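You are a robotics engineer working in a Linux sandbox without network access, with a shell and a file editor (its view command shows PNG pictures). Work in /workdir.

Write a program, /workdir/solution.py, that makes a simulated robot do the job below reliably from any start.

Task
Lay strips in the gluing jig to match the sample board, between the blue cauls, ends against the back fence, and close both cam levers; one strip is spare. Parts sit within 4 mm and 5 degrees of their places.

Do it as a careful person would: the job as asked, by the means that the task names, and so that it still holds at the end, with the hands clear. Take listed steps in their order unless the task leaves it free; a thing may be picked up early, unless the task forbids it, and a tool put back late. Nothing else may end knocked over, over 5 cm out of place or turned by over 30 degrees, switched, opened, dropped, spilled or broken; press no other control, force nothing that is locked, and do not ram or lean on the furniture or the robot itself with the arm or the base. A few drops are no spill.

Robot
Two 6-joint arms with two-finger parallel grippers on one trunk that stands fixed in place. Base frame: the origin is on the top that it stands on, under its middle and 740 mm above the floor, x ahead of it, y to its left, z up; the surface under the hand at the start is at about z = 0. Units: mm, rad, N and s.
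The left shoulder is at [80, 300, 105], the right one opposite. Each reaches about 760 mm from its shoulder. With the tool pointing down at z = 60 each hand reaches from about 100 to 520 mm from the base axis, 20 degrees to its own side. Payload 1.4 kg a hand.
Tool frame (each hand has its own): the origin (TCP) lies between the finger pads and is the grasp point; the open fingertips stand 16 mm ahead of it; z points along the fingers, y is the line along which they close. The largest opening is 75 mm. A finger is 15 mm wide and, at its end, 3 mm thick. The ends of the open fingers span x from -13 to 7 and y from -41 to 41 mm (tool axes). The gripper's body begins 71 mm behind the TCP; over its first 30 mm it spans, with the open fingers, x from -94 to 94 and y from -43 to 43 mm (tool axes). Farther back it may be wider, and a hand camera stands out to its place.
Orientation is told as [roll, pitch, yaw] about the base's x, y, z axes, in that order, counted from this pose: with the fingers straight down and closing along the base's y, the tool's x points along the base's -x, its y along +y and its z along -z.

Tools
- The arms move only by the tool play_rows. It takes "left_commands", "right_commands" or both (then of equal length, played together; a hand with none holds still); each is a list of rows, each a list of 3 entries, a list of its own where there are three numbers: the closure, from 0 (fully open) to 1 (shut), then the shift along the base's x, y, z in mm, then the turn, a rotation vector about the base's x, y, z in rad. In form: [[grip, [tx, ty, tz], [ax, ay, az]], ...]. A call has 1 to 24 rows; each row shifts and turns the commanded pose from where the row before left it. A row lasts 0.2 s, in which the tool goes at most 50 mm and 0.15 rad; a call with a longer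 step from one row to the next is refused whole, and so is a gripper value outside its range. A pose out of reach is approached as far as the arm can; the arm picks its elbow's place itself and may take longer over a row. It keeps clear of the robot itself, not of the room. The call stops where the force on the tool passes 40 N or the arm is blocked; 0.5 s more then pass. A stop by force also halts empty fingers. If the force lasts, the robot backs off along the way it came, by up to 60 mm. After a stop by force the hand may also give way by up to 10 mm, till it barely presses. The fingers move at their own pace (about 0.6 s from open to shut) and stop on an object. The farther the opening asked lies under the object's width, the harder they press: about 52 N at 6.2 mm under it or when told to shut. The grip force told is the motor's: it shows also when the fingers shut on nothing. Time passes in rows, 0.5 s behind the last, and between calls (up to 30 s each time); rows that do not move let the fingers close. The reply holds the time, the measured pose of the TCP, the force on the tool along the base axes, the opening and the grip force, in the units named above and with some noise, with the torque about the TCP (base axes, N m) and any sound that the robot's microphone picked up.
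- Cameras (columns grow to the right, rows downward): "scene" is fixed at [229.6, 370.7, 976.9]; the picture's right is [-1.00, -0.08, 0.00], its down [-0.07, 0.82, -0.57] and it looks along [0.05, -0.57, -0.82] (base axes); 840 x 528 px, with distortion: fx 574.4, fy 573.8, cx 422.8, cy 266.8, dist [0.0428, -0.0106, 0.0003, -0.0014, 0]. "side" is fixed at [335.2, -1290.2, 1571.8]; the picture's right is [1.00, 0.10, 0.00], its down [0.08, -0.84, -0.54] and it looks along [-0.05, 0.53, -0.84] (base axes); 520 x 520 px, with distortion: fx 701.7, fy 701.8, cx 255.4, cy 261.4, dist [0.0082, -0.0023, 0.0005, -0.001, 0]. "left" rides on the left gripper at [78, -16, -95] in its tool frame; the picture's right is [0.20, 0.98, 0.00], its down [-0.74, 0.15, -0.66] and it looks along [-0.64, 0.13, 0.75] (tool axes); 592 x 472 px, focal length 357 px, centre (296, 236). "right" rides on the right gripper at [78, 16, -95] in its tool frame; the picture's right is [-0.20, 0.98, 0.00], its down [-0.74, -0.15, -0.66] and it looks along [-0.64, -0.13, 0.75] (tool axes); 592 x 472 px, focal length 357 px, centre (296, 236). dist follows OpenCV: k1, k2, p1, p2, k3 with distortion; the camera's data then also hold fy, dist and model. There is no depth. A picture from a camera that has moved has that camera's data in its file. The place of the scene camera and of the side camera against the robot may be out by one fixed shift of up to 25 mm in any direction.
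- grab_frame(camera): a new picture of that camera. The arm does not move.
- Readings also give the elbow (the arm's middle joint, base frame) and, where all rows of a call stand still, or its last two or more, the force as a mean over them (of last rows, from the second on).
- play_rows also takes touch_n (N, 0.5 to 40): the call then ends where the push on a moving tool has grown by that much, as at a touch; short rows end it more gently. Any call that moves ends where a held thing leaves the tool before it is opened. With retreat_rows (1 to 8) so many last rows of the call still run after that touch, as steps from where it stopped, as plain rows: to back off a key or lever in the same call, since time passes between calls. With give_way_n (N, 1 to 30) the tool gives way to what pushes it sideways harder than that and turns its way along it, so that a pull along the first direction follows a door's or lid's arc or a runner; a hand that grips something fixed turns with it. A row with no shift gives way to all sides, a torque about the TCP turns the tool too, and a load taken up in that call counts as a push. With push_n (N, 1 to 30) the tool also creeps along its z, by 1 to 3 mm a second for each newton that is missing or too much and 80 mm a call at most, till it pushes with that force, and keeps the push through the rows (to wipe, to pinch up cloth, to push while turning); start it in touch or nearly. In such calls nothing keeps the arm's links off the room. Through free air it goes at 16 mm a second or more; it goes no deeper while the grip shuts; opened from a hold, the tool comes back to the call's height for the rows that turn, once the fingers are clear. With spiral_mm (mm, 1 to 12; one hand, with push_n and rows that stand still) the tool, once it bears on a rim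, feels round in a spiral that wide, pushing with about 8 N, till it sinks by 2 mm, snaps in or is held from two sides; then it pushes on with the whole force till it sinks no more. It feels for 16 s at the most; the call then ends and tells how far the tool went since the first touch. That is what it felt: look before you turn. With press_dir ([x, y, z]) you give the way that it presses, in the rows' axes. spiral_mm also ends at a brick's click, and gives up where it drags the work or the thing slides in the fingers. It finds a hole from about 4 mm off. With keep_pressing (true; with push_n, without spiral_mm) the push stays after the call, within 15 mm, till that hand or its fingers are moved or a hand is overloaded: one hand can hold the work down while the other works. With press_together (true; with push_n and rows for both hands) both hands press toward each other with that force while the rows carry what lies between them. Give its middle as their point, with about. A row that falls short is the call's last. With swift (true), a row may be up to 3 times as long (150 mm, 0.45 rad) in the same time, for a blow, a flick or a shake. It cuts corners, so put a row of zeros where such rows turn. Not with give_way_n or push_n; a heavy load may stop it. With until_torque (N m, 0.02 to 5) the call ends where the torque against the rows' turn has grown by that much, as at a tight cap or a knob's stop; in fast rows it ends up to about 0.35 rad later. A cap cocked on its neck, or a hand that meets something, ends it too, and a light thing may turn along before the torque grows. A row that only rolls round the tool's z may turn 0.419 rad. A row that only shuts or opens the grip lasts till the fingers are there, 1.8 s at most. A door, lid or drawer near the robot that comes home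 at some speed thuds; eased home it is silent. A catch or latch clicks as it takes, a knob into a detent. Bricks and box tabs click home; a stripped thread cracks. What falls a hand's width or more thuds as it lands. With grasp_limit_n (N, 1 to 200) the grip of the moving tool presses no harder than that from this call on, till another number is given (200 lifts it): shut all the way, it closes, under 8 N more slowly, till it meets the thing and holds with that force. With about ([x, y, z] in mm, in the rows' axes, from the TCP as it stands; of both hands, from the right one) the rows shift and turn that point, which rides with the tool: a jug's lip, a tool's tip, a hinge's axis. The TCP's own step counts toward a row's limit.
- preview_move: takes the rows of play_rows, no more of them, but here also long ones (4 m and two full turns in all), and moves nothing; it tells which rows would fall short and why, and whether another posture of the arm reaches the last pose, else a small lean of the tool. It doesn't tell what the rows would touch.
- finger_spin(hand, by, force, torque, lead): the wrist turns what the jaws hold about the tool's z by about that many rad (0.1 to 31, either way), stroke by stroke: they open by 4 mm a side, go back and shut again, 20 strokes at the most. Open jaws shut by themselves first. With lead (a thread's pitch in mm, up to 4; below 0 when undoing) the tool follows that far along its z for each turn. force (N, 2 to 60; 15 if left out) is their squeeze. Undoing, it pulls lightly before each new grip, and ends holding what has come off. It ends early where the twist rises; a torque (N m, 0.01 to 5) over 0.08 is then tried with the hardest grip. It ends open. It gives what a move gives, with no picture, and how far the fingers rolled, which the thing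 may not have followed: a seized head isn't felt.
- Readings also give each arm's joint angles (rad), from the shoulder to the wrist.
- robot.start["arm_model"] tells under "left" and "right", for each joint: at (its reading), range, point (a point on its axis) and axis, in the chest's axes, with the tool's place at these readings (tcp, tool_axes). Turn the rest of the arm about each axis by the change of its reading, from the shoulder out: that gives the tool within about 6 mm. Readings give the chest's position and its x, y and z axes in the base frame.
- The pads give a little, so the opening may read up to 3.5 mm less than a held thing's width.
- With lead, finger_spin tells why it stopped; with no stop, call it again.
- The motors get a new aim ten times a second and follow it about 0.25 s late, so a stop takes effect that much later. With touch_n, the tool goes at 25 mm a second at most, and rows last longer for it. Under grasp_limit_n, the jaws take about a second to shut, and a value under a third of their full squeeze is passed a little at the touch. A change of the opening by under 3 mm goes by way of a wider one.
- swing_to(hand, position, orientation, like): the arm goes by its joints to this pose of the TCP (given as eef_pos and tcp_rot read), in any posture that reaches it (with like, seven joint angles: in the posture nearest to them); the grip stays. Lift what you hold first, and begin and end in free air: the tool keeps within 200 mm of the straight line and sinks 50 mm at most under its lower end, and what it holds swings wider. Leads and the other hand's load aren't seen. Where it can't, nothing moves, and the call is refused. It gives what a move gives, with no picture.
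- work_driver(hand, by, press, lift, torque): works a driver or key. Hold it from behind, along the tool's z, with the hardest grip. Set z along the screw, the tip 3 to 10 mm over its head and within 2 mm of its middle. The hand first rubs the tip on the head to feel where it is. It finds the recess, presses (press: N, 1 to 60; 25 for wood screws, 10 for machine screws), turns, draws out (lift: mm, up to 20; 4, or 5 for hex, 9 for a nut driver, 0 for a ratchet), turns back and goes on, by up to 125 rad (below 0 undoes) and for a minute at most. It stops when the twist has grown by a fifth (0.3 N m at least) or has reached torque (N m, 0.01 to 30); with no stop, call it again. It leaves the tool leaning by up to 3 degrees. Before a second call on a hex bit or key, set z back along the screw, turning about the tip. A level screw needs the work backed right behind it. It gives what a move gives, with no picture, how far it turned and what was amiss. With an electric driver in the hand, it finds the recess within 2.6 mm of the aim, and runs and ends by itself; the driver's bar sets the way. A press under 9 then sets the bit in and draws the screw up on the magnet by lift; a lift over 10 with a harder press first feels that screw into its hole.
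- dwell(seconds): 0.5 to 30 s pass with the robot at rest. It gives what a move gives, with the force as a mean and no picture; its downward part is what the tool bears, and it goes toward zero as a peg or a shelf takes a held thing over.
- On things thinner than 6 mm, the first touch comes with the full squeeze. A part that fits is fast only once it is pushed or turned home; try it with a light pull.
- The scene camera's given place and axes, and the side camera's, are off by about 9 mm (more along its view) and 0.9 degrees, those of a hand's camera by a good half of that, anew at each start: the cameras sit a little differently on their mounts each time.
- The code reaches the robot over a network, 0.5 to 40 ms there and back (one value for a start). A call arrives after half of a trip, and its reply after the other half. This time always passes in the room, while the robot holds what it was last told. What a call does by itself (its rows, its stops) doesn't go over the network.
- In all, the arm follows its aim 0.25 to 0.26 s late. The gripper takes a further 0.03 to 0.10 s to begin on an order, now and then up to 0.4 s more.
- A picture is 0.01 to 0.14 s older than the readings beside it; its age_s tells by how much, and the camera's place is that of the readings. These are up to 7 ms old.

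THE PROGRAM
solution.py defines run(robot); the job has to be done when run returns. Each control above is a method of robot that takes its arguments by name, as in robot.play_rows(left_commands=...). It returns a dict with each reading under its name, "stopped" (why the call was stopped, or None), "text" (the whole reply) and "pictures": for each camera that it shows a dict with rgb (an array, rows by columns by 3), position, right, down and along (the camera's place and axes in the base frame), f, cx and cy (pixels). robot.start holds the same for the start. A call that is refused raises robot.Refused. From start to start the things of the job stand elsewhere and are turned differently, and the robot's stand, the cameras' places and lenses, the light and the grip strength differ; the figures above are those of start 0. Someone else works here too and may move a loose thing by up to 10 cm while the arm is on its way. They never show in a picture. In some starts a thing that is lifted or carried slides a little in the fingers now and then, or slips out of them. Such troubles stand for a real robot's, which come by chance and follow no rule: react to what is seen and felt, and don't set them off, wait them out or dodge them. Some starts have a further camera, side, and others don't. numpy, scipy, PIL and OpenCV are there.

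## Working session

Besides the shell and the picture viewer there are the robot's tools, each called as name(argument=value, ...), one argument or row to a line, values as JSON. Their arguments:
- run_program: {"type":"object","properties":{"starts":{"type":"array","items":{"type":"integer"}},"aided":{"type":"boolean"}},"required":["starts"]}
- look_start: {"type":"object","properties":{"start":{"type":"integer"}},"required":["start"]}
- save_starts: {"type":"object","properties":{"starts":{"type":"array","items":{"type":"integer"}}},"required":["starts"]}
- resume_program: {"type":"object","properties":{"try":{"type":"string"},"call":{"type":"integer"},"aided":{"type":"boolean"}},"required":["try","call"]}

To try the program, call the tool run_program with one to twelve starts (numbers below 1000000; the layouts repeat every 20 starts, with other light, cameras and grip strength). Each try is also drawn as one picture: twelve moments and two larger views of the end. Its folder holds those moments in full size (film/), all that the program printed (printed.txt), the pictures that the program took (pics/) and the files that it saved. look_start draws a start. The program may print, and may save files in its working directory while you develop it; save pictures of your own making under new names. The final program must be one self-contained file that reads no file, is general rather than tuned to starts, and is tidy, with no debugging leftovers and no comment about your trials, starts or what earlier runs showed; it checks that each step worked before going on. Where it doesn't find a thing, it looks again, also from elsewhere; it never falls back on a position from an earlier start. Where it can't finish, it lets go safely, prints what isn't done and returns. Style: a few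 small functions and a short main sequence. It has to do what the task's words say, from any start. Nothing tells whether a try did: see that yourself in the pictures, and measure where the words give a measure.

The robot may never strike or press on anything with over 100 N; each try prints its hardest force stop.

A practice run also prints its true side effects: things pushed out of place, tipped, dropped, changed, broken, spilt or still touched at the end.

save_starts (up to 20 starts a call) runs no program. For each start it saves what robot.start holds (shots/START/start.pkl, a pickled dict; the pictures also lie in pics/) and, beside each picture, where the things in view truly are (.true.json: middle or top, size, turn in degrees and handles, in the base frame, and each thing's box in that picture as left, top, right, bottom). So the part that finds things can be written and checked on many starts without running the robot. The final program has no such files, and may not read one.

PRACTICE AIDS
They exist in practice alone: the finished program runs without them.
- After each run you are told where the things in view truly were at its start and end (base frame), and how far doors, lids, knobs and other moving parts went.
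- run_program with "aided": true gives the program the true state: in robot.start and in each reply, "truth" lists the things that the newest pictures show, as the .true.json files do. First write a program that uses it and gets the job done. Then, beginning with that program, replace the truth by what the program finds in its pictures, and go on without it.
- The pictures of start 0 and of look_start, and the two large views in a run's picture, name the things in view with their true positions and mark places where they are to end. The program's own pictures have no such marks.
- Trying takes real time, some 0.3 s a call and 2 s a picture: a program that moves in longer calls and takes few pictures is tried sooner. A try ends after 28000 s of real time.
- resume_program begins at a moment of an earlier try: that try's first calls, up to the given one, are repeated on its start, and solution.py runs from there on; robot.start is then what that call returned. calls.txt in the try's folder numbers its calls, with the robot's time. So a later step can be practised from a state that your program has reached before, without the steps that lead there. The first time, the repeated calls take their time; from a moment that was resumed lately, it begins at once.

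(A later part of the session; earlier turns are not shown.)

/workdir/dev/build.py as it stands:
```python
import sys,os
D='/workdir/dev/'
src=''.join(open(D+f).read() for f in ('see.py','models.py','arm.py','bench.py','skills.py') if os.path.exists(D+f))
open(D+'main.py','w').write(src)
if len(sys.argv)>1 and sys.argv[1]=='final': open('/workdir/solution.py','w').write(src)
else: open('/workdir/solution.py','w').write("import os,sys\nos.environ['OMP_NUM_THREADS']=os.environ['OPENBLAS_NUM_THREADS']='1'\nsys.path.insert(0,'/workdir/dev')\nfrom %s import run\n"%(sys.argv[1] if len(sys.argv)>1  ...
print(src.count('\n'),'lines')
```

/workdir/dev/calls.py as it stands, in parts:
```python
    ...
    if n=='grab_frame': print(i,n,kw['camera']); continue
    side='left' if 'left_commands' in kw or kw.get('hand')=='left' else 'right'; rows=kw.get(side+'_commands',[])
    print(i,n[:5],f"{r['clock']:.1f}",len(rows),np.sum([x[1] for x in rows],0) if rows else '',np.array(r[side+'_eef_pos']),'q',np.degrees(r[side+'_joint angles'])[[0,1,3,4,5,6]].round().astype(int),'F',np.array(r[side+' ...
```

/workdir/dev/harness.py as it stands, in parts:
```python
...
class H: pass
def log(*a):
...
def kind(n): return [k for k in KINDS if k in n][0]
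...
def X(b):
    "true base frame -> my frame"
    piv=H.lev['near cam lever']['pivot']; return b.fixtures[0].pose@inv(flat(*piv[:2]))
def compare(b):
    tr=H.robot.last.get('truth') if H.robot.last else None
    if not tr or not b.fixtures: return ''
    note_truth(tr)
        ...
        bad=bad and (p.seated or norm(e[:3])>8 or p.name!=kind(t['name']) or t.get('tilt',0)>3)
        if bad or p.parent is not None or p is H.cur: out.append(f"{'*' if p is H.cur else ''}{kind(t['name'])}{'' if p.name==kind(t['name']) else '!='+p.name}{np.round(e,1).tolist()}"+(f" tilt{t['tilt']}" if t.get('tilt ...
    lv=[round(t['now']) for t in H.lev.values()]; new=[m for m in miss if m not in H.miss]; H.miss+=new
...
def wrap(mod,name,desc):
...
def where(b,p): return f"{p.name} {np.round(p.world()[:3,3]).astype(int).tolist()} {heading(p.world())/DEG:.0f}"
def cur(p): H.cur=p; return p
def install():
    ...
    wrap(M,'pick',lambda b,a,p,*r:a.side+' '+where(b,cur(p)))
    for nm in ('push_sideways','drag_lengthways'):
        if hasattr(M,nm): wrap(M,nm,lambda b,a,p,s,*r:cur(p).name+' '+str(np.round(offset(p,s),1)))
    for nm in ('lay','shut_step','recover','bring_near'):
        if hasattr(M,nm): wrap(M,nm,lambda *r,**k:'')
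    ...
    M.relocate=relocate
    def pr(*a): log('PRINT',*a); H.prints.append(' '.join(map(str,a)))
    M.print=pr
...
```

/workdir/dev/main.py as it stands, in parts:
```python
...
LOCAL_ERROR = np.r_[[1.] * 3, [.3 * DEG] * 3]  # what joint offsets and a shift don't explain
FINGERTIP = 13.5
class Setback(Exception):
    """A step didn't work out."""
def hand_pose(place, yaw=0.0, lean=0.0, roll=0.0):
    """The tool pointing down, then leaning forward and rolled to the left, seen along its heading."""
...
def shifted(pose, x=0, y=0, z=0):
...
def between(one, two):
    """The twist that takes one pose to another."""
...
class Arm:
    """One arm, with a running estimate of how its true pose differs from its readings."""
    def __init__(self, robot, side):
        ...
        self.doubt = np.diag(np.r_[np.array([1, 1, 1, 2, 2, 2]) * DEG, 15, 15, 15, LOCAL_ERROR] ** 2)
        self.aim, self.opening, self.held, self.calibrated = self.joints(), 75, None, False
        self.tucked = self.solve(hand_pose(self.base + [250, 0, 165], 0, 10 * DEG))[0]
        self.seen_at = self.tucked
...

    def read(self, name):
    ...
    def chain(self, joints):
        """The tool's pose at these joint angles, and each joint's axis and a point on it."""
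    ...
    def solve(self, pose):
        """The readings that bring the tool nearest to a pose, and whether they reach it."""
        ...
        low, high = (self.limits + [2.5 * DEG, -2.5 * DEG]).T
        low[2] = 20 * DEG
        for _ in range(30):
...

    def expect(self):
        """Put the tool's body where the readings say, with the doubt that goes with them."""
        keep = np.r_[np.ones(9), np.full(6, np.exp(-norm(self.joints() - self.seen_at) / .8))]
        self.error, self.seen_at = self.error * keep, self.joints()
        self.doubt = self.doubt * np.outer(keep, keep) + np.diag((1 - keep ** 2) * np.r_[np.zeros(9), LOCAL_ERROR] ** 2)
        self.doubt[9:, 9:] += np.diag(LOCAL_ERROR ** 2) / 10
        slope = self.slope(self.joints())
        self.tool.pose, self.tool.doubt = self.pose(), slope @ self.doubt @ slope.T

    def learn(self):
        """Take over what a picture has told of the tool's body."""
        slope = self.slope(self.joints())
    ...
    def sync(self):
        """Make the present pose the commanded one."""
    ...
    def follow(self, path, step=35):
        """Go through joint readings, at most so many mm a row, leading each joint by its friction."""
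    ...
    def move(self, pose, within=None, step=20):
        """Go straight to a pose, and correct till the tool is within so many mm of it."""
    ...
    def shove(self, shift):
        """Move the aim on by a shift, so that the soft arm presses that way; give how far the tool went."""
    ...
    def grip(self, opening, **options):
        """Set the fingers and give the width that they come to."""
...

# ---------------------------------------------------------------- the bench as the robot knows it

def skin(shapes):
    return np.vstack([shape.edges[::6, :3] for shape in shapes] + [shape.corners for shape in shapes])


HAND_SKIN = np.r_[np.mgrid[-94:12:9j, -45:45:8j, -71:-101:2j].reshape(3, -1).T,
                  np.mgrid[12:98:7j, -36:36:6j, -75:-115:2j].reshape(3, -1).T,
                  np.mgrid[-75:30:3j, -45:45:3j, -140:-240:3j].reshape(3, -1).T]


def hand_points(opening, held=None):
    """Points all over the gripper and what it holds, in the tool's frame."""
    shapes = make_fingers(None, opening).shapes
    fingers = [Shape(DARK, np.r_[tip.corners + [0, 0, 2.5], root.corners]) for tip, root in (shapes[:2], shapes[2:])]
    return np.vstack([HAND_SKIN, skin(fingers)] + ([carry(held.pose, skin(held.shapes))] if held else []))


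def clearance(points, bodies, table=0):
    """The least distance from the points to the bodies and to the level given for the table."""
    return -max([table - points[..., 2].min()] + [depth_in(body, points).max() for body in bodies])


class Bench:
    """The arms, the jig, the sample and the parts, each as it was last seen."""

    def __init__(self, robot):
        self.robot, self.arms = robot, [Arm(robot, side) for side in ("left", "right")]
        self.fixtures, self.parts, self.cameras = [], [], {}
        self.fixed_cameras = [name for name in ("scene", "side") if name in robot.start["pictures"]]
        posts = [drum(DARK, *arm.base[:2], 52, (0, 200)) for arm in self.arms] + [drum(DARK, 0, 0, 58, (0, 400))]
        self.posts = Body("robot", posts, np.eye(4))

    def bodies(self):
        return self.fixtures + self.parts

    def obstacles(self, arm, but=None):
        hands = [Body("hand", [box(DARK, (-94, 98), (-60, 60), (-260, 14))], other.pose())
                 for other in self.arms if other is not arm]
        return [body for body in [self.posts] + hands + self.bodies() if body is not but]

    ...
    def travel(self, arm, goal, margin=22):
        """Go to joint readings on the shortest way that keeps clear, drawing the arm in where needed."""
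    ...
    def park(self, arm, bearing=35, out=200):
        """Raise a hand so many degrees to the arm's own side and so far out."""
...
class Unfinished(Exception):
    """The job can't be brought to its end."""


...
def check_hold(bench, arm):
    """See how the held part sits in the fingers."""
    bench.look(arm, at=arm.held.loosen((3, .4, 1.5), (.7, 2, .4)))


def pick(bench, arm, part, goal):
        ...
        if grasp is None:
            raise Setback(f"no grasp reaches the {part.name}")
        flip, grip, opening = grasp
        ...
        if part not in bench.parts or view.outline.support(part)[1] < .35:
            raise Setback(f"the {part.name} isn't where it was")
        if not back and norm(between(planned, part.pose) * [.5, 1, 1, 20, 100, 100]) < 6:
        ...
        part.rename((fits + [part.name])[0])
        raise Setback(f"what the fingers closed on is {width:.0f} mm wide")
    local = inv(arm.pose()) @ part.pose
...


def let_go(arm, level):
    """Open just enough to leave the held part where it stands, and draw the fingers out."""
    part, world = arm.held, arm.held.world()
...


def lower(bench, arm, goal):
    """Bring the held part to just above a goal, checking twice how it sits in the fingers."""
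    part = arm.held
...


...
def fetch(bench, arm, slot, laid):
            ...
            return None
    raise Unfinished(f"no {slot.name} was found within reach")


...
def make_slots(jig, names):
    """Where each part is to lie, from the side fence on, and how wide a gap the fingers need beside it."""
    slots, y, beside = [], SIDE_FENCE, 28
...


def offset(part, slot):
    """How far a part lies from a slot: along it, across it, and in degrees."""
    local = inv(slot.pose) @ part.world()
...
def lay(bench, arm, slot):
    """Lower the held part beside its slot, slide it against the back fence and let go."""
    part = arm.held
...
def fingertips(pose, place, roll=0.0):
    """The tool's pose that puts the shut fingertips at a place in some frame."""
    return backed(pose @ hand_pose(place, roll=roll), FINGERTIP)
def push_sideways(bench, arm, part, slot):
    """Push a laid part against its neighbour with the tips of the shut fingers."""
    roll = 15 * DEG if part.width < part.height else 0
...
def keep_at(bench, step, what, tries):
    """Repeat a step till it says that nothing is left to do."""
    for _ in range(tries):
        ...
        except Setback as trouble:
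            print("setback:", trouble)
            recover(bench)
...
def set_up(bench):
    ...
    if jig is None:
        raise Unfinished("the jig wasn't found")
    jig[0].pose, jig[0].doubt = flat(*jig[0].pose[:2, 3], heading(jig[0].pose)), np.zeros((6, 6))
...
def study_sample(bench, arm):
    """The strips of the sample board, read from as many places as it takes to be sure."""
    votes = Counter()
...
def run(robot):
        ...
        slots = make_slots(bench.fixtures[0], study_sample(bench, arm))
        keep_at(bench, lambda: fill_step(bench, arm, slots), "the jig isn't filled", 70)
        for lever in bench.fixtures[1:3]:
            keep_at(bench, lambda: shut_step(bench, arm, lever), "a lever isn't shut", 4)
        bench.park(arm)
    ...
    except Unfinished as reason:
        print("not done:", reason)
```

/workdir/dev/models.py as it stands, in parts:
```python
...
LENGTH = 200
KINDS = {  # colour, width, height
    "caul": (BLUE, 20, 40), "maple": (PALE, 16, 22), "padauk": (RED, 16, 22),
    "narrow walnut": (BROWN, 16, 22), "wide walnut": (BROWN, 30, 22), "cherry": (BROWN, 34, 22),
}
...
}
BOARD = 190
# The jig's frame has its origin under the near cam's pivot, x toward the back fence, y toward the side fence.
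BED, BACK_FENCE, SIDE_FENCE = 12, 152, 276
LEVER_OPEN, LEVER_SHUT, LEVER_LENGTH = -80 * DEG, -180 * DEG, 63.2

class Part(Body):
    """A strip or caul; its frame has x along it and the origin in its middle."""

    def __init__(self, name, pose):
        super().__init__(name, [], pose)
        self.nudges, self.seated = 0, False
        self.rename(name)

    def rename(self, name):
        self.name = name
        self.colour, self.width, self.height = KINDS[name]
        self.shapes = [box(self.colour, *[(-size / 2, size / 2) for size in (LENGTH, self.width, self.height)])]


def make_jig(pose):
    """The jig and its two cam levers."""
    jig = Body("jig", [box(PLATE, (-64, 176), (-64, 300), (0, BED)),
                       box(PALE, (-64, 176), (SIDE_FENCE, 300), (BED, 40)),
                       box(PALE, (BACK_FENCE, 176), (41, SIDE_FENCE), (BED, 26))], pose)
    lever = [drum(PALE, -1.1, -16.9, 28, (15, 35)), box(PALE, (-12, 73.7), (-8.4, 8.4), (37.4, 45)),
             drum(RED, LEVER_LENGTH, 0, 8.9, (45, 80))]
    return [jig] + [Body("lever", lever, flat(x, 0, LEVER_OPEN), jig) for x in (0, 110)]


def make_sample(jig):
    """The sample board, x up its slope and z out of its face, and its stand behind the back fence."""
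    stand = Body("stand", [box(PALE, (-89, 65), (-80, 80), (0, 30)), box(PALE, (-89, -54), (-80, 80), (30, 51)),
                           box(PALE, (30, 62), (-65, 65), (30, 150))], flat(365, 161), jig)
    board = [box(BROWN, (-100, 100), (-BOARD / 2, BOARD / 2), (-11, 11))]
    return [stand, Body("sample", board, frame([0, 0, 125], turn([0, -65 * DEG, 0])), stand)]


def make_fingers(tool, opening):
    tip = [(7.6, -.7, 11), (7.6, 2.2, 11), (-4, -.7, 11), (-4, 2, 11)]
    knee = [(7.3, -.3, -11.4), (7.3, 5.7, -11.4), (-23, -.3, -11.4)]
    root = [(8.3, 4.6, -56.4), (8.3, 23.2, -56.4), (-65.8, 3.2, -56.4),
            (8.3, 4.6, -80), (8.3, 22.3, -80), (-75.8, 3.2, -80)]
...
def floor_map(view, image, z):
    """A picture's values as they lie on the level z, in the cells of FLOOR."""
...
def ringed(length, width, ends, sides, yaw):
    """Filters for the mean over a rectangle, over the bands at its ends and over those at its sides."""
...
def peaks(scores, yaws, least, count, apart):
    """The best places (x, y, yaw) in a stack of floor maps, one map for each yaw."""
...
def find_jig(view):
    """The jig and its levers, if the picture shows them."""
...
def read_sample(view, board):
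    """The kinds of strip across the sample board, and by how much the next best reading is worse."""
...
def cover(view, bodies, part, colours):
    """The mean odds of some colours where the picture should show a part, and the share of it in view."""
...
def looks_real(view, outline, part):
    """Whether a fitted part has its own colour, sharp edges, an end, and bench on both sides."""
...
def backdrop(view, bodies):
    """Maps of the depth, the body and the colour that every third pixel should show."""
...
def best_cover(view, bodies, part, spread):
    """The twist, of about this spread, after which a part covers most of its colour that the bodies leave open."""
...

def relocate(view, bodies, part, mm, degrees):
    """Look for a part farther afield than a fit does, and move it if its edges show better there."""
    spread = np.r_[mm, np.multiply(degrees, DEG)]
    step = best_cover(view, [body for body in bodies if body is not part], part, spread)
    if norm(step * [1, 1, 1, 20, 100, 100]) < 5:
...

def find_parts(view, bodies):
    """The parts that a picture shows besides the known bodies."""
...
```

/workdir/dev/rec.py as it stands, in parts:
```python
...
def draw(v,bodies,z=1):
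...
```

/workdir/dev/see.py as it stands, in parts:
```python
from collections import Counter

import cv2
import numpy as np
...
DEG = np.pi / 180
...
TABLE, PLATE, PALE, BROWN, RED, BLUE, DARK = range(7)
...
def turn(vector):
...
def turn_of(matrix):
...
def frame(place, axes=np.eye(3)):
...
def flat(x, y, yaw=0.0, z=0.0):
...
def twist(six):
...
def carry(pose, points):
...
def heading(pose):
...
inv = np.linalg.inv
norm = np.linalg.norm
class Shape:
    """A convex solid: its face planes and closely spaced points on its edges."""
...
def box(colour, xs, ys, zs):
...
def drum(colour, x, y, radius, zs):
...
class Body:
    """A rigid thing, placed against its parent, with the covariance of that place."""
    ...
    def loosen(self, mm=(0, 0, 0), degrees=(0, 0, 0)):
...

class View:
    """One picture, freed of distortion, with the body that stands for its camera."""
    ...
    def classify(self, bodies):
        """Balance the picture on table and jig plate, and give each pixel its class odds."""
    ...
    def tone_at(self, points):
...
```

View /workdir/view/a.png

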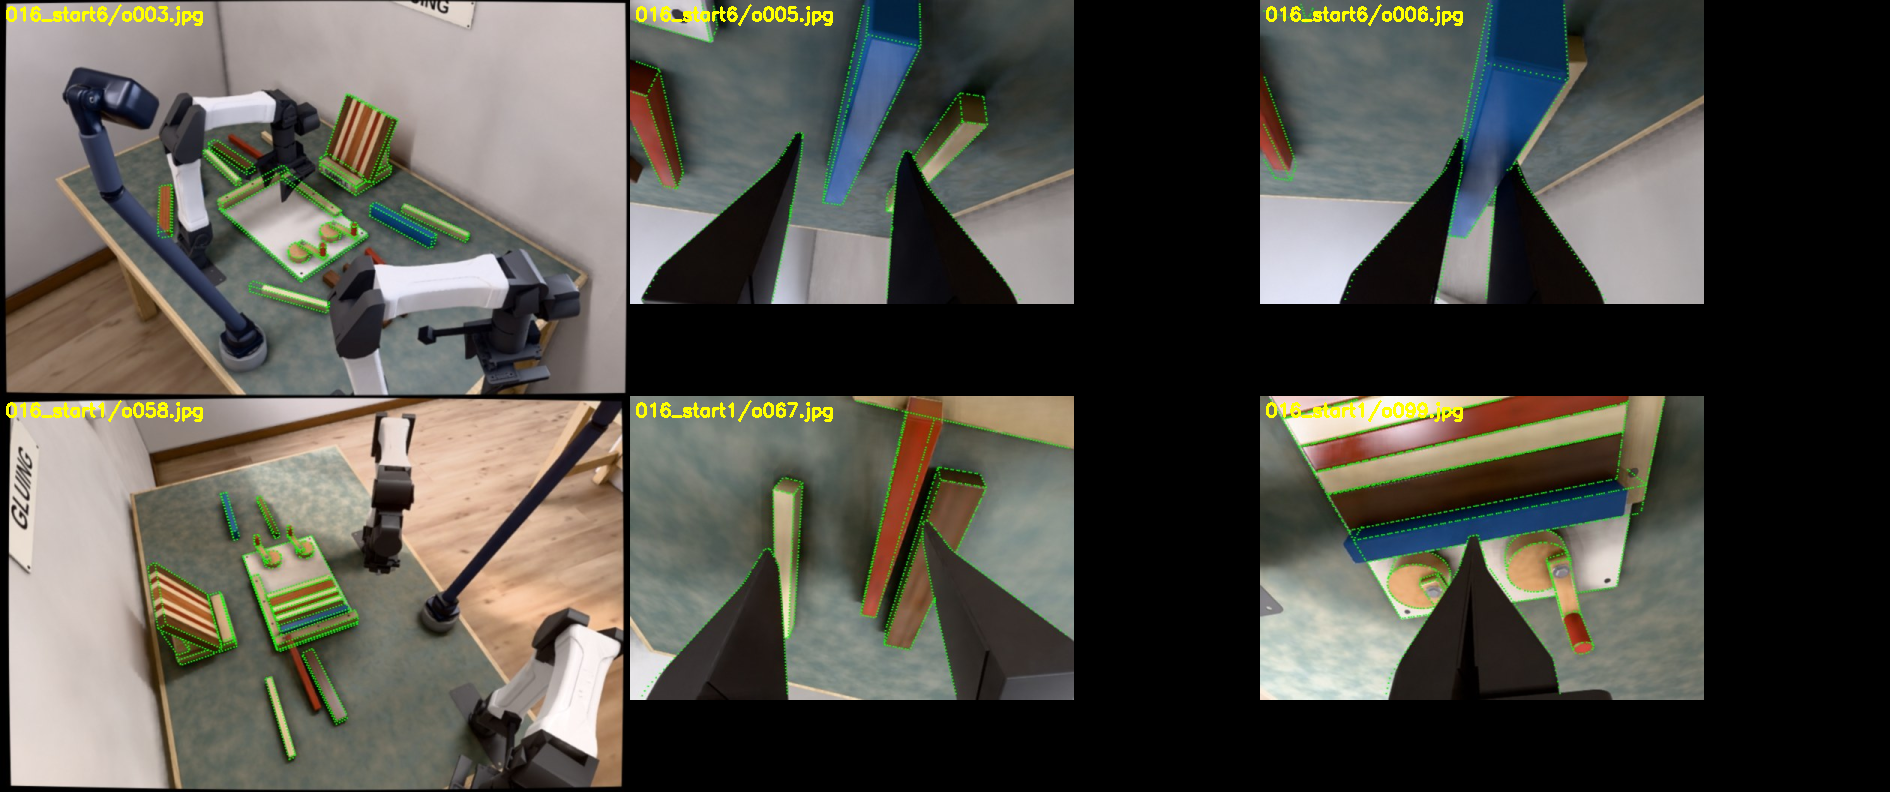

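```bash
cd /workdir/dev && cat > e4.py <<'EOF'
from rec import *
def prev(robot,a,q):
    one,two=a.chain(a.aim)[0],a.chain(q)[0]
    r=robot.preview_move(**{a.side+'_commands':[[1-a.opening/75,list(two[:3,3]-one[:3,3]),list(turn_of(two@inv(one)))]]})
    return r['text']
def run(robot):
    b=Bench(robot); L,R=b.arms; f=open('out.txt','w')
    for a in b.arms: a.sync()
    b.park(L,0,280); b.park(R,0,280); first=True
    for yaw in (0,45,90):
      for z in (36,70,130):
        for lean in (-10,0,10,20):
            s=''
            for r in (210,195,180,165,150,135,120):
                q,ok=R.solve(hand_pose(R.base+[r,0,z],yaw*DEG,lean*DEG)); t=prev(robot,R,q)
                if first: print(t); first=False
                if not ok: s=f'{r} IK'; break
                if 'meet' in t or 'short by' in t: s=f'{r} '+t[t.find('row 1'):][:110]; break
            print(yaw,z,lean,s,file=f)
    part=flat(330,0,0,170)
    for oa in (0,45):
      R.opening=22; b.travel(R,R.solve(part@hand_pose([oa,0,0],0,0,45*DEG)@frame([0,0,-8]))[0]); L.opening=40; L.grip(40)
      for ob in (-80,-60,-40,-20,0,60,80,110):
        for lean in (0,15):
          q,ok=L.solve(part@hand_pose([ob,0,0],0,lean*DEG,-45*DEG)@frame([0,0,-6])); t=prev(robot,L,q)
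          print('over',oa,ob,lean,ok,np.degrees(q).round(),t[t.find('row 1'):][:110],file=f)
    robot.grab_frame(camera='scene')
EOF
python3 build.py e4; (for i in $(seq 1 12); do sleep 8; top -bn1 | sed -n 7,11p; done > /tmp/top.txt 2>&1 &) 
```

```text
1272 lines
```

run_program(
  starts=[0],
)

```text
start 0: the program ran to its end; ended at 24 s after 274 calls; force stops 0; side effects: none; picture: runs/017_start0/film.png
truly, at the start (base frame, mm): blue caul middle [277.0, 19.0, 20.0], turned -5.0 degrees; wide walnut strip middle [279.0, -656.0, 11.0], turned 2.0 degrees; narrow maple strip middle [341.0, 13.0, 11.0], turned 2.0 degrees; narrow padauk strip middle [381.0, -635.0, 11.0], turned 179.0 degrees; narrow maple strip middle [584.0, -38.0, 11.0], turned -8.0 degrees; wide cherry strip middle [150.0, -34.0, 11.0], turned -16.0 degrees; narrow maple strip middle [117.0, -522.0, 11.0], turned 35.0 degrees; narrow padauk strip middle [450.0, 7.0, 11.0], turned 7.0 degrees; narrow maple strip middle [603.0, -562.0, 11.0], turned -3.0 degrees; wide walnut strip middle [392.0, 36.0, 11.0], turned 4.0 degrees; blue caul middle [427.0, -627.0, 20.0], turned 1.0 degrees; narrow walnut strip middle [335.0, -625.0, 11.0], turned 1.0 degrees; near cam lever middle [279.0, -430.0, 31.0], turned to 0.0 degrees (shut 0.0, open 100.0); far cam lever middle [389.0, -430.0, 31.0], turned to 0.0 degrees (shut 0.0, open 100.0)
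truly, at the end (base frame, mm): blue caul middle [277.0, 19.0, 20.0], turned -5.0 degrees; wide walnut strip middle [279.0, -656.0, 11.0], turned 2.0 degrees; narrow maple strip middle [341.0, 13.0, 11.0], turned 2.0 degrees; narrow padauk strip middle [381.0, -635.0, 11.0], turned 179.0 degrees; narrow maple strip middle [584.0, -38.0, 11.0], turned -8.0 degrees; wide cherry strip middle [150.0, -34.0, 11.0], turned -16.0 degrees; narrow maple strip middle [117.0, -522.0, 11.0], turned 35.0 degrees; narrow padauk strip middle [450.0, 7.0, 11.0], turned 7.0 degrees; narrow maple strip middle [603.0, -562.0, 11.0], turned -3.0 degrees; wide walnut strip middle [392.0, 36.0, 11.0], turned 4.0 degrees; blue caul middle [427.0, -627.0, 20.0], turned 1.0 degrees; striped sample board middle [653.0, -255.0, 125.0], turned -90.0 degrees
truly, parts that move: near cam lever turns from 0 (shut) to 100 (open) degrees: 0 at the start, 0 to 0 on the way, 0 at the end; far cam lever turns from 0 (shut) to 100 (open) degrees: 0 at the start, 0 to 0 on the way, 0 at the end
every row is in reach
```

```bash
cd /workdir/runs/017_start0; cut -c1-150 out.txt; head -20 /tmp/top.txt
```

```text
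0 36 -10 135 row 1 (row 1: the arm would meet the robot's body; short by 5.0 mm and 0.0 rad; no clear posture reaches the l
0 36 0 150 row 1 (row 1: the arm would meet the robot's body; short by 10.0 mm and 0.0 rad; no clear posture reaches the 
0 36 10 165 row 1 (row 1: the arm would meet the robot's body; short by 16.0 mm and 0.0 rad; no clear posture reaches the 
0 36 20 195 row 1 (row 1: the arm would meet the robot's body; short by 9.0 mm and 0.017 rad; no clear posture reaches the
0 70 -10 
0 70 0 120 row 1 (row 1: the arm would meet the robot's body; short by 13.0 mm and 0.0 rad; no clear posture reaches the 
0 70 10 150 row 1 (row 1: the arm would meet the robot's body; short by 10.0 mm and 0.0 rad; no clear posture reaches the 
0 70 20 180 row 1 (row 1: the arm would meet the robot's body; short by 6.0 mm and 0.017 rad; no clear posture reaches the
0 130 -10 120 IK
0 130 0 
0 130 10 
0 130 20 
45 36 -10 120 row 1 (row 1: the arm would meet the robot's body; short by 7.0 mm and 0.035 rad; no clear posture reaches the
45 36 0 120 row 1 (row 1: the arm would meet the robot's body; short by 12.0 mm and 0.052 rad; another posture of the arm 
45 36 10 120 row 1 (row 1: the arm would meet the robot's body; short by 13.0 mm and 0.052 rad; no clear posture reaches th
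45 36 20 120 row 1 (row 1: the arm would meet the robot's body; short by 28.0 mm and 0.105 rad; no clear posture reaches th
45 70 -10 
45 70 0 
45 70 10 
45 70 20 
45 130 -10 120 IK
45 130 0 
45 130 10 
45 130 20 
90 36 -10 120 row 1 (row 1: the arm would meet the robot's body; short by 12.0 mm and 0.087 rad; no clear posture reaches th
90 36 0 120 row 1 (row 1: the arm would meet the robot's body; short by 15.0 mm and 0.122 rad; no clear posture reaches th
90 36 10 120 row 1 (row 1: the arm would meet the robot's body; short by 18.0 mm and 0.14 rad; no clear posture reaches the
90 36 20 120 row 1 (row 1: the arm would meet the robot's body; short by 18.0 mm and 0.14 rad; no clear posture reaches the
90 70 -10 
90 70 0 120 row 1 (row 1: the arm would meet the robot's body; short by 4.0 mm and 0.035 rad; no clear posture reaches the
90 70 10 120 row 1 (row 1: the arm would meet the robot's body; short by 6.0 mm and 0.052 rad; no clear posture reaches the
90 70 20 120 row 1 (row 1: the arm would meet the robot's body; short by 6.0 mm and 0.052 rad; no clear posture reaches the
90 130 -10 120 IK
90 130 0 120 IK
90 130 10 120 IK
90 130 20 150 IK
over 0 -80 0 True [ 37.  -3. 110.  42.  56.  47.] h
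over 0 -80 15 True [ 43. -15. 121.  30.  71.  57.] h
over 0 -60 0 True [ 35.   0. 106.  43.  55.  45.] h
over 0 -60 15 True [ 40. -11. 118.  30.  69.  55.] h
over 0 -40 0 True [ 33.   4. 102.  45.  54.  43.] h
over 0 -40 15 True [ 37.  -8. 115.  30.  67.  53.] h
over 0 -20 0 True [31.  8. 98. 47. 53. 41.] h
over 0 -20 15 True [ 35.  -4. 111.  31.  66.  51.] h
over 0 0 0 True [30. 12. 93. 49. 52. 39.] h
over 0 0 15 True [ 33.  -0. 108.  32.  64.  49.] h
over 0 60 0 True [25. 25. 75. 57. 50. 34.] h
over 0 60 15 True [28. 12. 94. 35. 61. 45.] h
over 0 80 0 True [24. 30. 67. 60. 50. 33.] h
over 0 80 15 True [27. 16. 89. 37. 60. 43.] h
over 0 110 0 True [23. 39. 53. 67. 49. 31.] h
over 0 110 15 True [25. 22. 81. 40. 59. 42.] h
over 45 -80 0 True [ 37.  -3. 110.  42.  56.  47.] h
over 45 -80 15 True [ 43. -15. 121.  30.  71.  57.] h
over 45 -60 0 True [ 35.   0. 106.  43.  55.  45.] h
over 45 -60 15 True [ 40. -11. 118.  30.  69.  55.] h
over 45 -40 0 True [ 33.   4. 102.  45.  54.  43.] h
over 45 -40 15 True [ 37.  -8. 115.  30.  67.  53.] h
over 45 -20 0 True [31.  8. 98. 47. 53. 41.] h
over 45 -20 15 True [ 35.  -4. 111.  31.  66.  51.] h
over 45 0 0 True [30. 12. 93. 49. 52. 39.] h
over 45 0 15 True [ 33.  -0. 108.  32.  64.  49.] h
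over 45 60 0 True [25. 25. 75. 57. 50. 34.] h
over 45 60 15 True [28. 12. 94. 35. 61. 45.] h
over 45 80 0 True [24. 30. 67. 60. 50. 33.] h
over 45 80 15 True [27. 16. 89. 37. 60. 43.] h
over 45 110 0 True [23. 39. 53. 67. 49. 31.] h
over 45 110 15 True [25. 22. 81. 40. 59. 42.] h
  PID USER      PR  NI    VIRT    RES    SHR S  %CPU  %MEM     TIME+ COMMAND
    1 root      10 -10   67732  12980   9564 S   0.0   0.3   0:41.38 process_a+
    2 root      20   0       0      0      0 S   0.0   0.0   0:00.00 kthreadd
    3 root      20   0       0      0      0 S   0.0   0.0   0:00.00 pool_work+
    4 root       0 -20       0      0      0 I   0.0   0.0   0:00.00 kworker/R+
  PID USER      PR  NI    VIRT    RES    SHR S  %CPU  %MEM     TIME+ COMMAND
    1 root      10 -10   67216  12668   9564 S   0.0   0.3   0:41.40 process_a+
    2 root      20   0       0      0      0 S   0.0   0.0   0:00.00 kthreadd
    3 root      20   0       0      0      0 S   0.0   0.0   0:00.00 pool_work+
    4 root       0 -20       0      0      0 I   0.0   0.0   0:00.00 kworker/R+
  PID USER      PR  NI    VIRT    RES    SHR S  %CPU  %MEM     TIME+ COMMAND
    1 root      10 -10   67216  12668   9564 S   0.0   0.3   0:41.42 process_a+
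    2 root      20   0       0      0      0 S   0.0   0.0   0:00.00 kthreadd
    3 root      20   0       0      0      0 S   0.0   0.0   0:00.00 pool_work+
    4 root       0 -20       0      0      0 I   0.0   0.0   0:00.00 kworker/R+
  PID USER      PR  NI    VIRT    RES    SHR S  %CPU  %MEM     TIME+ COMMAND
    1 root      10 -10   67216  12668   9564 S   0.0   0.3   0:41.44 process_a+
    2 root      20   0       0      0      0 S   0.0   0.0   0:00.00 kthreadd
    3 root      20   0       0      0      0 S   0.0   0.0   0:00.00 pool_work+
    4 root       0 -20       0      0      0 I   0.0   0.0   0:00.00 kworker/R+
```

```bash
cd /workdir/dev && cp -r /workdir/dev /tmp/dev_v1 2>/dev/null; python3 - <<'EOF'
s=open('models.py').read()
a=s.index('class Part(Body)'); b=s.index('def make_jig')
s=s[:a]+'''class Part(Body):
    """A strip or caul; its frame has x along it, z through its upper face and the origin in its middle."""

    def __init__(self, name, pose, on_side=False, askew=False):
        super().__init__(name, [], pose)
        self.on_side, self.askew, self.seated, self.nudges = on_side, askew, False, 0
        self.rename(name)

    def rename(self, name):
        self.name, (self.colour, *sizes) = name, KINDS[name]
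        self.width, self.height = sizes[::-1] if self.on_side else sizes
        self.shapes = [box(self.colour, *[(-size / 2, size / 2) for size in (LENGTH, self.width, self.height)])]

    def turn_frame(self, vector):
        """Turn the frame by a quarter or half turn; the part itself stays as it is."""
        axes = turn(vector)
        self.pose = self.pose @ frame([0, 0, 0], axes)
        self.doubt = np.kron(np.eye(2), axes.T) @ self.doubt @ np.kron(np.eye(2), axes)
        self.on_side ^= bool(abs(axes[2, 2]) < .5)
        self.rename(self.name)

    def face_up(self):
        self.turn_frame([-np.round(np.arctan2(*self.pose[2, 1:3]) / (90 * DEG)) * 90 * DEG, 0, 0])

    def lay_level(self, level):
        world = self.world()
        self.pose, self.parent = flat(*world[:2, 3], heading(world), level + self.height / 2), None
        self.doubt, self.askew = np.zeros((6, 6)), False
        self.loosen((3, 2, 0), (0, 0, 1))

    def unsettle(self, mm):
        """Allow for the part to be off by about so much in the ways that it is free to move."""
        return self.loosen((1.5 * mm, mm, mm * self.askew), (1.5 * mm * self.askew, .4 * mm * self.askew, .4 * mm))


'''+s[b:]
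a=s.index('def find_parts'); 
s=s[:a]+'''def guess_places(view, bodies, names, levels):
    """Where the picture shows a strip's length of colour that the bodies don't explain, the likeliest first."""
    _, owner, colours = backdrop(view, bodies)
    fixtures = [index for index, body in enumerate(bodies) if body.name in ("stand", "sample", "fingers")]
    yaws, guesses = np.arange(0, 180, 5) * DEG, []
    for name, level in product(names, levels):
        colour, width, height = KINDS[name]
        known = cv2.dilate(((colours == colour) | np.isin(owner, fixtures)).astype(np.uint8), np.ones((2, 2)))
        odds = view.odds[colour] * (1 - cv2.resize(known, tuple(view.size)))
        maps = [floor_map(view, odds, level + z) for z in (2, height / 2, height - 2)]
        solid = (np.min(maps, 0) + np.mean(maps, 0)) / 2
        if cv2.blur(solid, (3, 3)).max() > .5:
            filters = [ringed(LENGTH, width, 14, 8, yaw) for yaw in yaws]
            scores = [cv2.filter2D(solid, -1, core - .6 * ends - .6 * sides) for core, ends, sides in filters]
            guesses += [(score, name, flat(x, y, yaw, level + height / 2))
                        for score, x, y, yaw in peaks(scores, yaws, .2, 7, (150, 14))]
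    return [guess[1:] for guess in sorted(guesses, key=lambda guess: -guess[0])]


def around(bodies, part):
    return [body for body in bodies
            if not isinstance(body, Part) or norm(body.world()[:3, 3] - part.world()[:3, 3]) < 230]


def find_parts(view, bodies):
    """The parts that a picture shows standing on the table, besides the known bodies."""
    found = []
    for name, pose in guess_places(view, bodies, ("caul", "maple", "padauk", "narrow walnut", "wide walnut"), [0]):
        part = Part(name, pose).loosen((8, 3, 0), (0, 0, 2))
        near = around(bodies + found, part)
        if Solids(near).clearance(carry(pose, AXIS - [0, 0, 4])) < part.width / 2 - 5:
            continue
        if looks_real(view, fit(view, near + [part], [part]), part):
            top = view.tone_at(carry(part.pose, AXIS + [0, 0, part.height / 2]))
            if name == "wide walnut" and top @ (10.7, -1.6, 1.7) > 4.45:
                part.rename("cherry")
            found.append(part)
    return found


def find_stray(view, bodies, lost):
    """A lost part near its last place, however it lies and on whatever."""
    guesses = [pose for _, pose in guess_places(view, bodies, [lost.name], (0, BED + 2, 34))
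               if norm(pose[:2, 3] - lost.pose[:2, 3]) < 170]
    best, most = None, 5
    for pose, on_side in product(guesses[:4], (False, True)):
        part = Part(lost.name, pose, on_side, askew=True)
        near = around(bodies, part)
        part.pose = pose @ twist(best_cover(view, near, part, np.array([14, 8, 8, 18 * DEG, 4 * DEG, 3 * DEG])))
        outline = fit(view, near + [part], [part.loosen((5, 3, 5), (10, 2, 1.5))])
        if outline.merit(part) > most and looks_real(view, outline, part):
            best, most = part, outline.merit(part)
    return best


def read_lever(view, bodies, lever):
    """Turn a lever to the angle at which the picture shows it."""
    tries = []
    for angle in np.linspace(LEVER_OPEN, LEVER_SHUT, 6):
        lever.pose, lever.doubt = flat(*lever.pose[:2, 3], angle), np.zeros((6, 6))
        tries.append((fit(view, bodies, [lever.loosen(degrees=(0, 0, 7))]).merit(lever), lever.pose))
    return max(tries, key=lambda one: one[0])
'''
s=s.replace("BOARD = 190\n","BOARD = 190\nAXIS = np.outer(np.linspace(-90, 90, 37), [1, 0, 0])\n")
open('models.py','w').write(s)

s=open('see.py').read()
s=s.replace("from collections import Counter\n","from collections import Counter\nfrom itertools import product\n")
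s=s.replace('''class View:''','''class Solids:
    """Bodies frozen where they are now, to measure distances to."""

    def __init__(self, bodies):
        planes = [shape.planes @ inv(body.world()) for body in bodies for shape in body.shapes]
        self.planes, self.starts = np.vstack(planes), np.cumsum([0, *map(len, planes[:-1])])

    def clearance(self, points):
        return np.maximum.reduceat(self.planes[:, :3] @ points.T + self.planes[:, 3:], self.starts).min()


class View:''')
open('see.py','w').write(s)

s=open('arm.py').read()
s=s.replace("low[2] = 20 * DEG","low[2] = 26 * DEG")
s=s.replace("""        self.aim, self.opening, self.held, self.calibrated = self.joints(), 75, None, False
""","""        self.aim, self.opening, self.held = self.joints(), 75, None
""")
open('arm.py','w').write(s)

open('bench.py','w').write('''

# ---------------------------------------------------------------- the bench as the robot knows it

def skin(shapes):
    return np.vstack([shape.edges[::6, :3] for shape in shapes] + [shape.corners for shape in shapes])


HAND = [box(DARK, (-94, 12), (-45, 45), (-101, -71)), box(DARK, (12, 98), (-36, 36), (-115, -75)),
        box(DARK, (-75, 30), (-45, 45), (-240, -101))]
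HAND_SKIN = np.vstack([shape.edges[::12, :3] for shape in HAND] + [shape.corners for shape in HAND])


def hand_points(opening, held=None):
    """Points all over the gripper and what it holds, in the tool's frame."""
    shapes = make_fingers(None, opening).shapes
    fingers = [Shape(DARK, np.r_[tip.corners + [0, 0, 2.5], root.corners]) for tip, root in (shapes[:2], shapes[2:])]
    return np.vstack([HAND_SKIN, skin(fingers)] + ([carry(held.pose, skin(held.shapes))] if held else []))


class Bench:
    """The arms, the jig, the sample and the parts, each as it was last seen."""

    def __init__(self, robot):
        self.robot, self.arms = robot, [Arm(robot, side) for side in ("left", "right")]
        self.jig, self.levers, self.sample, self.parts, self.lost = None, [], [], [], []
        self.fixed_cameras = [name for name in ("scene", "side") if name in robot.start["pictures"]]
        self.cameras, self.calibrated, self.working = {}, set(), None
        posts = [drum(DARK, *arm.base[:2], 52, (0, 200)) for arm in self.arms] + [drum(DARK, 0, 0, 58, (0, 400))]
        self.posts = Body("robot", posts, np.eye(4))

    def bodies(self):
        return ([self.jig] if self.jig else []) + self.levers + self.sample + self.parts

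    def other(self, arm):
        return self.arms[arm is self.arms[0]]

    def obstacles(self, arm, but, table):
        """All that an arm could run into, but for one part, with the table's top at some level."""
        other = self.other(arm)
        hand = Body("hand", HAND + make_fingers(None, other.read("width")).shapes, other.pose())
        table = Body("table", [box(TABLE, (-900, 900), (-1500, 1500), (-999, table))], np.eye(4))
        return Solids([body for body in [self.posts, hand, table] + self.bodies() if body is not but])

    def strain(self, arm, poses):
        """How awkward the worst of these poses is for an arm; endless if out of reach or too near the robot."""
        worst = 0
        for pose in poses:
            if Solids([self.posts]).clearance(carry(pose, HAND_SKIN)) < 25:
                return np.inf
            joints, reached = arm.solve(pose)
            if not reached:
                return np.inf
            worst = max(worst, max(0, 45 - joints[2] / DEG) ** 2 / 20 + max(0, abs(joints[5]) / DEG - 90) / 15)
        return worst

    def easiest(self, arm, options):
        """Of several lists of poses, the one that an arm reaches best; earlier ones are preferred."""
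        return options[np.argmin([self.strain(arm, poses) + k / 4 for k, poses in enumerate(options)])]

    # ------------------------------------------------------------ looking

    def hand_view(self, arm):
        picture = self.robot.grab_frame(camera=arm.side)["pictures"][arm.side]
        arm.expect()
        view = View(dict(picture, rgb=picture["rgb"][:405]), arm.camera)
        view.fingers = make_fingers(arm.tool, arm.read("width"))
        view.classify(self.bodies() + [view.fingers])
        return view

    def fixed_view(self, name):
        picture = self.robot.grab_frame(camera=name)["pictures"][name]
        axes = Rotation.from_matrix(np.transpose([picture[key] for key in ("right", "down", "along")])).as_matrix()
        view = View(picture, self.cameras.get(name) or Body(name, [], frame(picture["position"], axes)))
        view.classify(self.bodies())
        return view

    def calibrate(self, arm):
        """Find the hand camera's place on the gripper from where it sees the fingers."""
        for opening in (35, 75):
            arm.grip(opening)
            view = self.hand_view(arm)
            view.odds[DARK] = np.clip((-.25 - view.tone[..., 2]) / .3, 0, 1) * (abs(view.tone[..., 0] - .1) < .25)
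            view.odds[TABLE] = 1 - view.odds[DARK]
            fit(view, [view.fingers], [arm.camera])
        self.calibrated.add(arm)

    def align(self, arm, view, movers, subject):
        """Fit the hand and the movers to a picture, looking farther afield for the subject."""
        bodies, before = self.bodies() + [view.fingers], {body: (body.pose, body.doubt) for body in movers}

        def fit_anew():
            arm.place_tool()
            for body in before:
                body.pose, body.doubt = before[body]
            return fit(view, bodies, [arm.tool, *movers])

        outline = fit_anew()
        count, share = outline.support(self.jig)
        if count > 100 and share < .45:
            arm.doubt[9:, 9:] += np.diag(6 * LOCAL_ERROR) ** 2
            outline = fit_anew()
        if subject and relocate(view, bodies, subject):
            before[subject] = subject.pose, subject.doubt
            outline = fit_anew()
        if outline.support(*self.bodies())[1] > .4:
            arm.learn()
        arm.place_tool()
        return outline

    def look(self, arm, at=None, also=(), search=False):
        """Take a picture with the hand; correct the hand and the things in it, and note parts that are gone."""
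        view = self.hand_view(arm)
        bodies = self.bodies() + [view.fingers]
        shown = {part: cover(view, bodies, part, [])[1] for part in self.parts if not part.seated}
        movers = [*also, *(part.unsettle(1) for part in shown if shown[part] > .1 or part is at)]
        view.outline = self.align(arm, view, movers, at)

        def missing(body):
            count, share = view.outline.support(body)
            return count > 25 and share < .35

        for lever in filter(missing, self.levers):
            read_lever(view, bodies, lever)
        gone = [part for part in shown if shown[part] > .35 and part.parent is None and missing(part)]
        self.lose(*gone)
        if gone or search:
            self.parts += find_parts(view, self.bodies() + [view.fingers])
        return view

    def lose(self, *parts):
        for part in parts:
            self.parts.remove(part)
            self.lost.append(Part(part.name, flat(*part.world()[:2, 3], heading(part.world()), 15)))

    def survey(self, name):
        """Take a picture with a fixed camera, and bring the list of parts up to date."""
        view = self.fixed_view(name)
        if name not in self.cameras:
            seen = find_jig(view)
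            if seen is None:
                return None
            view.camera.pose = self.jig.pose @ inv(seen[0].pose) @ view.camera.pose
            self.cameras[name] = view.camera.loosen((10, 10, 10), (.5, .5, .5))
            view.classify(self.bodies())
        fit(view, self.bodies(), [view.camera])
        self.lose(*(part for part in self.parts if not part.seated and cover(view, self.bodies(), part, [TABLE])[0] > .6))
        self.parts += [part.unsettle(4) for part in find_parts(view, self.bodies())]
        return view

    # ------------------------------------------------------------ moving

    def travel(self, arm, pose, margin=22):
        """Go to a pose on the shortest way that keeps clear, drawing the arm in where needed."""
        points = np.r_[hand_points(arm.opening, arm.held), hand_points(arm.read("width"))]
        obstacles, ends = self.obstacles(arm, arm.held, 30), (arm.joints(), arm.solve(pose)[0])
        drawn = [[q + share * (arm.tucked - q) * [0, 1, 1, 1, 1, 0] for share in (0, .25, .5, .75, 1)] for q in ends]
        ways = [np.array([ends[0], one, two, ends[1]]) for one, two in product(*drawn)]
        ways.sort(key=lambda way: norm(np.diff(way, axis=0), axis=1).sum())

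        @cache
        def room_at(*joints):
            return obstacles.clearance(carry(arm.pose(np.array(joints)), points))

        def spare(way):
            steps = np.vstack([np.linspace(a, b, int(norm(b - a) / .07) + 1, endpoint=False)
                               for a, b in zip(way, way[1:])])
            return min(room_at(*q) - min(margin, *(room_at(*end) - 3 + 40 * norm(q - end) for end in ends))
                       for q in steps)

        way = next((way for way in ways if spare(way) >= 0), None)
        arm.follow((max(ways, key=spare) if way is None else way)[1:])

    def park(self, arm, bearing=35, out=200):
        """Raise a hand so many degrees to the arm's own side and so far out."""
        outward = flat(*arm.base[:2], bearing * DEG * np.sign(arm.base[1]))
        self.travel(arm, outward @ hand_pose([out, 0, 175], 0, 7 * DEG))

    def use(self, arm):
        """Get the other arm out of the way and this one ready."""
        if self.working is not arm:
            self.park(self.other(arm))
            self.working = arm
        if arm not in self.calibrated:
            self.park(arm, -55, 300)
            self.calibrate(arm)
            self.look(arm)
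''')
s=open('see.py').read()
s=s.replace("from itertools import product\n","from functools import cache\nfrom itertools import product\n")
open('see.py','w').write(s)
s=open('arm.py').read()
s=s.replace('''    def expect(self):
        """Put the tool's body where the readings say, with the doubt that goes with them."""
''','''    def expect(self):
        """Let what is known of the local error fade with the way gone since the last picture."""
''').replace('''        self.doubt[9:, 9:] += np.diag(LOCAL_ERROR ** 2) / 10
        slope''','''        self.doubt[9:, 9:] += np.diag(LOCAL_ERROR ** 2) / 10
        self.place_tool()

    def place_tool(self):
        """Put the tool's body where the readings say, with the doubt that goes with them."""
        slope''')
open('arm.py','w').write(s)
s=open('models.py').read()
s=s.replace('''def relocate(view, bodies, part, mm, degrees):
    """Look for a part farther afield than a fit does, and move it if its edges show better there."""
    spread = np.r_[mm, np.multiply(degrees, DEG)]
''','''def relocate(view, bodies, part):
    """Look for a part farther afield than a fit does, and move it if its edges show better there."""
    held, askew = (35, 0, 5, 0, 8, 0), (20, 8, 8, 15, 3, 3)
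    spread = np.multiply(held if part.parent else askew if part.askew else (35, 12, 0, 0, 0, 4), [1] * 3 + [DEG] * 3)
''')
a=s.index('def read_lever')
s=s[:a]+'''def read_lever(view, bodies, lever):
    """Turn a lever to the angle at which the picture shows it; true if it does."""
    best, most = lever.pose, 5
    for angle in np.linspace(LEVER_OPEN, LEVER_SHUT, 6):
        lever.pose, lever.doubt = flat(*lever.pose[:2, 3], angle), np.zeros((6, 6))
        merit = fit(view, bodies, [lever.loosen(degrees=(0, 0, 7))]).merit(lever)
        if merit > most:
            best, most = lever.pose, merit
    lever.pose = best
    return most > 5
'''
open('models.py','w').write(s)
EOF
cat > skills.py <<'EOF'


# ---------------------------------------------------------------- looking for parts

class Unfinished(Exception):
    """The job can't be brought to its end."""


def look_over(bench, arm, pose, **options):
    """Look at a place from well above, facing either way along its x."""
    views = [[pose @ flat(0, 0, yaw) @ hand_pose([0, 0, 0], lean=lean * DEG) @ frame([64, 0, -125])]
             for lean in (-12, 5, 22) for yaw in (0, np.pi)]
    bench.travel(arm, *bench.easiest(arm, views))
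    return bench.look(arm, **options)


def hunt(bench, arm, lost):
    """Look for a part round its last place, till two pictures agree on how it lies."""
    part, arm.opening = None, 75
    for along, yaw in ((0, 90), (0, 0), (90, 90), (0, 45), (-90, 90), (0, 135), (0, 90)):
        middle = flat(*part.pose[:2, 3], heading(part.pose), 20) if part else lost.pose @ flat(along, 0)
        view = look_over(bench, arm, middle @ flat(0, 0, yaw * DEG), at=part)
        if part in bench.parts and looks_real(view, view.outline, part):
            part.face_up()
            level = BED * (Solids([bench.jig]).clearance(part.pose[None, :3, 3] * [1, 1, 0] + [0, 0, 6]) < 0)
            if np.all(abs(part.pose[2] - [0, 0, 1, level + part.height / 2]) < [.04, .2, 1, 5]):
                part.lay_level(level)
            return
        bench.parts = [other for other in bench.parts if other is not part]
        part = find_stray(view, bench.bodies() + [view.fingers], lost)
        bench.parts += [part] if part else []


def look_around(bench, slot):
    """Look for the part that a slot needs, step by step from more places."""
    main, helper = bench.arms
    yield
    bench.use(main)
    for bearing in (-60, 50):
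        bench.park(main, bearing)
        yield from map(bench.survey, bench.fixed_cameras)
    for lost in [part for part in bench.lost if part.name == slot.name] + [slot]:
        bench.lost = [part for part in bench.lost if part is not lost]
        arm = min(bench.arms, key=lambda arm: norm(lost.pose[:3, 3] - arm.base))
        bench.use(arm)
        yield hunt(bench, arm, lost)
    for arm, bearings in ((main, (90, 60, 30, 0, -30, -60)), (helper, (-60, -30, 0))):
        for bearing in bearings:
            bench.use(arm)
            arm.opening = 0
            bench.park(arm, bearing, 260)
            yield bench.look(arm, search=True)


# ---------------------------------------------------------------- taking parts up and putting them down

def backed(pose, mm):
    return pose @ frame([0, 0, -mm])


GRASPS = sorted((abs(back) / 25 + abs(lean - 3) / 8 + abs(roll) / 3 + flip / 3, flip, back, lean * DEG, roll * DEG)
                for flip in (0, np.pi) for back in range(-80, 81, 20)
                for lean in (-18, -10, 0, 10, 18, 26) for roll in range(-30, 31, 10))


def plan_grasp(bench, arm, part, goal):
    """The cost of the easiest grasp that reaches a part, keeps clear and can bring it to the goal, and that grasp."""
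    obstacles, best = bench.obstacles(arm, part, -5), (np.inf, None)
    hands = {extra: hand_points(part.width + extra) for extra in (28, 20, 15, 11)}
    for cost, flip, back, lean, roll in GRASPS:
        tips = max(part.height - 16, 4) if part.height > 30 or part.askew else max(part.height - 18, 4)
        tips = max(tips, 3 + (part.width / 2 + 10) * abs(np.sin(roll)))
        if cost >= best[0] or tips + part.width / 2 * abs(np.sin(roll)) > part.height - 4:
            continue
        grip = hand_pose([-back, 0, tips - part.height / 2 + FINGERTIP], 0, lean, roll)
        pose = part.pose @ flat(0, 0, flip) @ grip
        if norm(backed(pose, 140)[:2, 3] - arm.base[:2]) > 560:
            continue
        room, extra = max((min(extra / 2, obstacles.clearance(carry(pose, hands[extra])) + 2), extra) for extra in hands)
        cost += max(0, 9 - room) ** 2 / 8
        if room > 1 and cost < best[0]:
            ends = [] if goal is None else [goal @ flat(-12, 0) @ hand_pose(grip[:3, 3], 0, lean)]
            cost += bench.strain(arm, [pose, backed(pose, 45), *ends])
            best = min(best, (cost, (flip, grip, part.width + extra)), key=lambda plan: plan[0])
    return best


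def approach(bench, arm, part, goal):
    """Bring the open fingers over a part, looking at it till it is where they expect it; give the grasp's pose."""
    for back, height in ((40, 85), (0, 42), (0, 42), (0, 42)):
        grasp = plan_grasp(bench, arm, part, goal)[1]
        if grasp is None:
            raise Setback(f"no grasp reaches the {part.name}")
        flip, grip, opening = grasp
        part.turn_frame([0, 0, flip])
        planned, arm.opening = part.pose, 75 if back else opening
        bench.travel(arm, planned @ grip @ frame([back, 0, -height]))
        view = bench.look(arm, at=part.unsettle(2.5), search=bool(back))
        if part not in bench.parts or view.outline.support(part)[1] < .35:
            bench.lose(*{part} & set(bench.parts))
            raise Setback(f"the {part.name} isn't where it was")
        if not back and norm(between(planned, part.pose) * [.5, 1, 1, 20, 100, 100]) < 6:
            break
    return part.pose @ grip


def grasp(bench, arm, part, goal):
    """Close the fingers on a part, and check by their width that it is what it seemed."""
    pose = approach(bench, arm, part, goal)
    arm.move(backed(pose, 28), within=2)
    arm.move(pose, within=2.5)
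    opening, width = arm.opening, arm.grip(0) + .7
    if abs(width - part.width) > 2 and abs(width - part.height) < 2:
        part.on_side ^= True
        part.rename(part.name)
    if abs(width - part.width) > 2:
        arm.grip(opening + 4)
        alike = [name for name, kind in KINDS.items() if kind[0] == part.colour and abs(kind[1] - width) < 2]
        part.rename(*alike) if alike else bench.lose(part)
        raise Setback(f"what the fingers closed on is {width:.0f} mm wide")
    local = inv(arm.pose()) @ part.pose
    along = local[:3, 0] * [1, 0, 1] / norm(local[[0, 2], 0])
    part.pose = frame(local[:3, 3] * [1, 0, 1], np.transpose([along, [0, 1, 0], np.cross(along, [0, 1, 0])]))
    part.doubt = np.diag([0, 0, 9, 0, 1e-3, 0]) * part.askew
    part.parent, part.askew, arm.held = arm.tool, False, part


def check_hold(bench, arm):
    """See how the held part sits in the fingers."""
    if arm.read("width") < arm.held.width - 4:
        raise Setback(f"the {arm.held.name} has slipped out")
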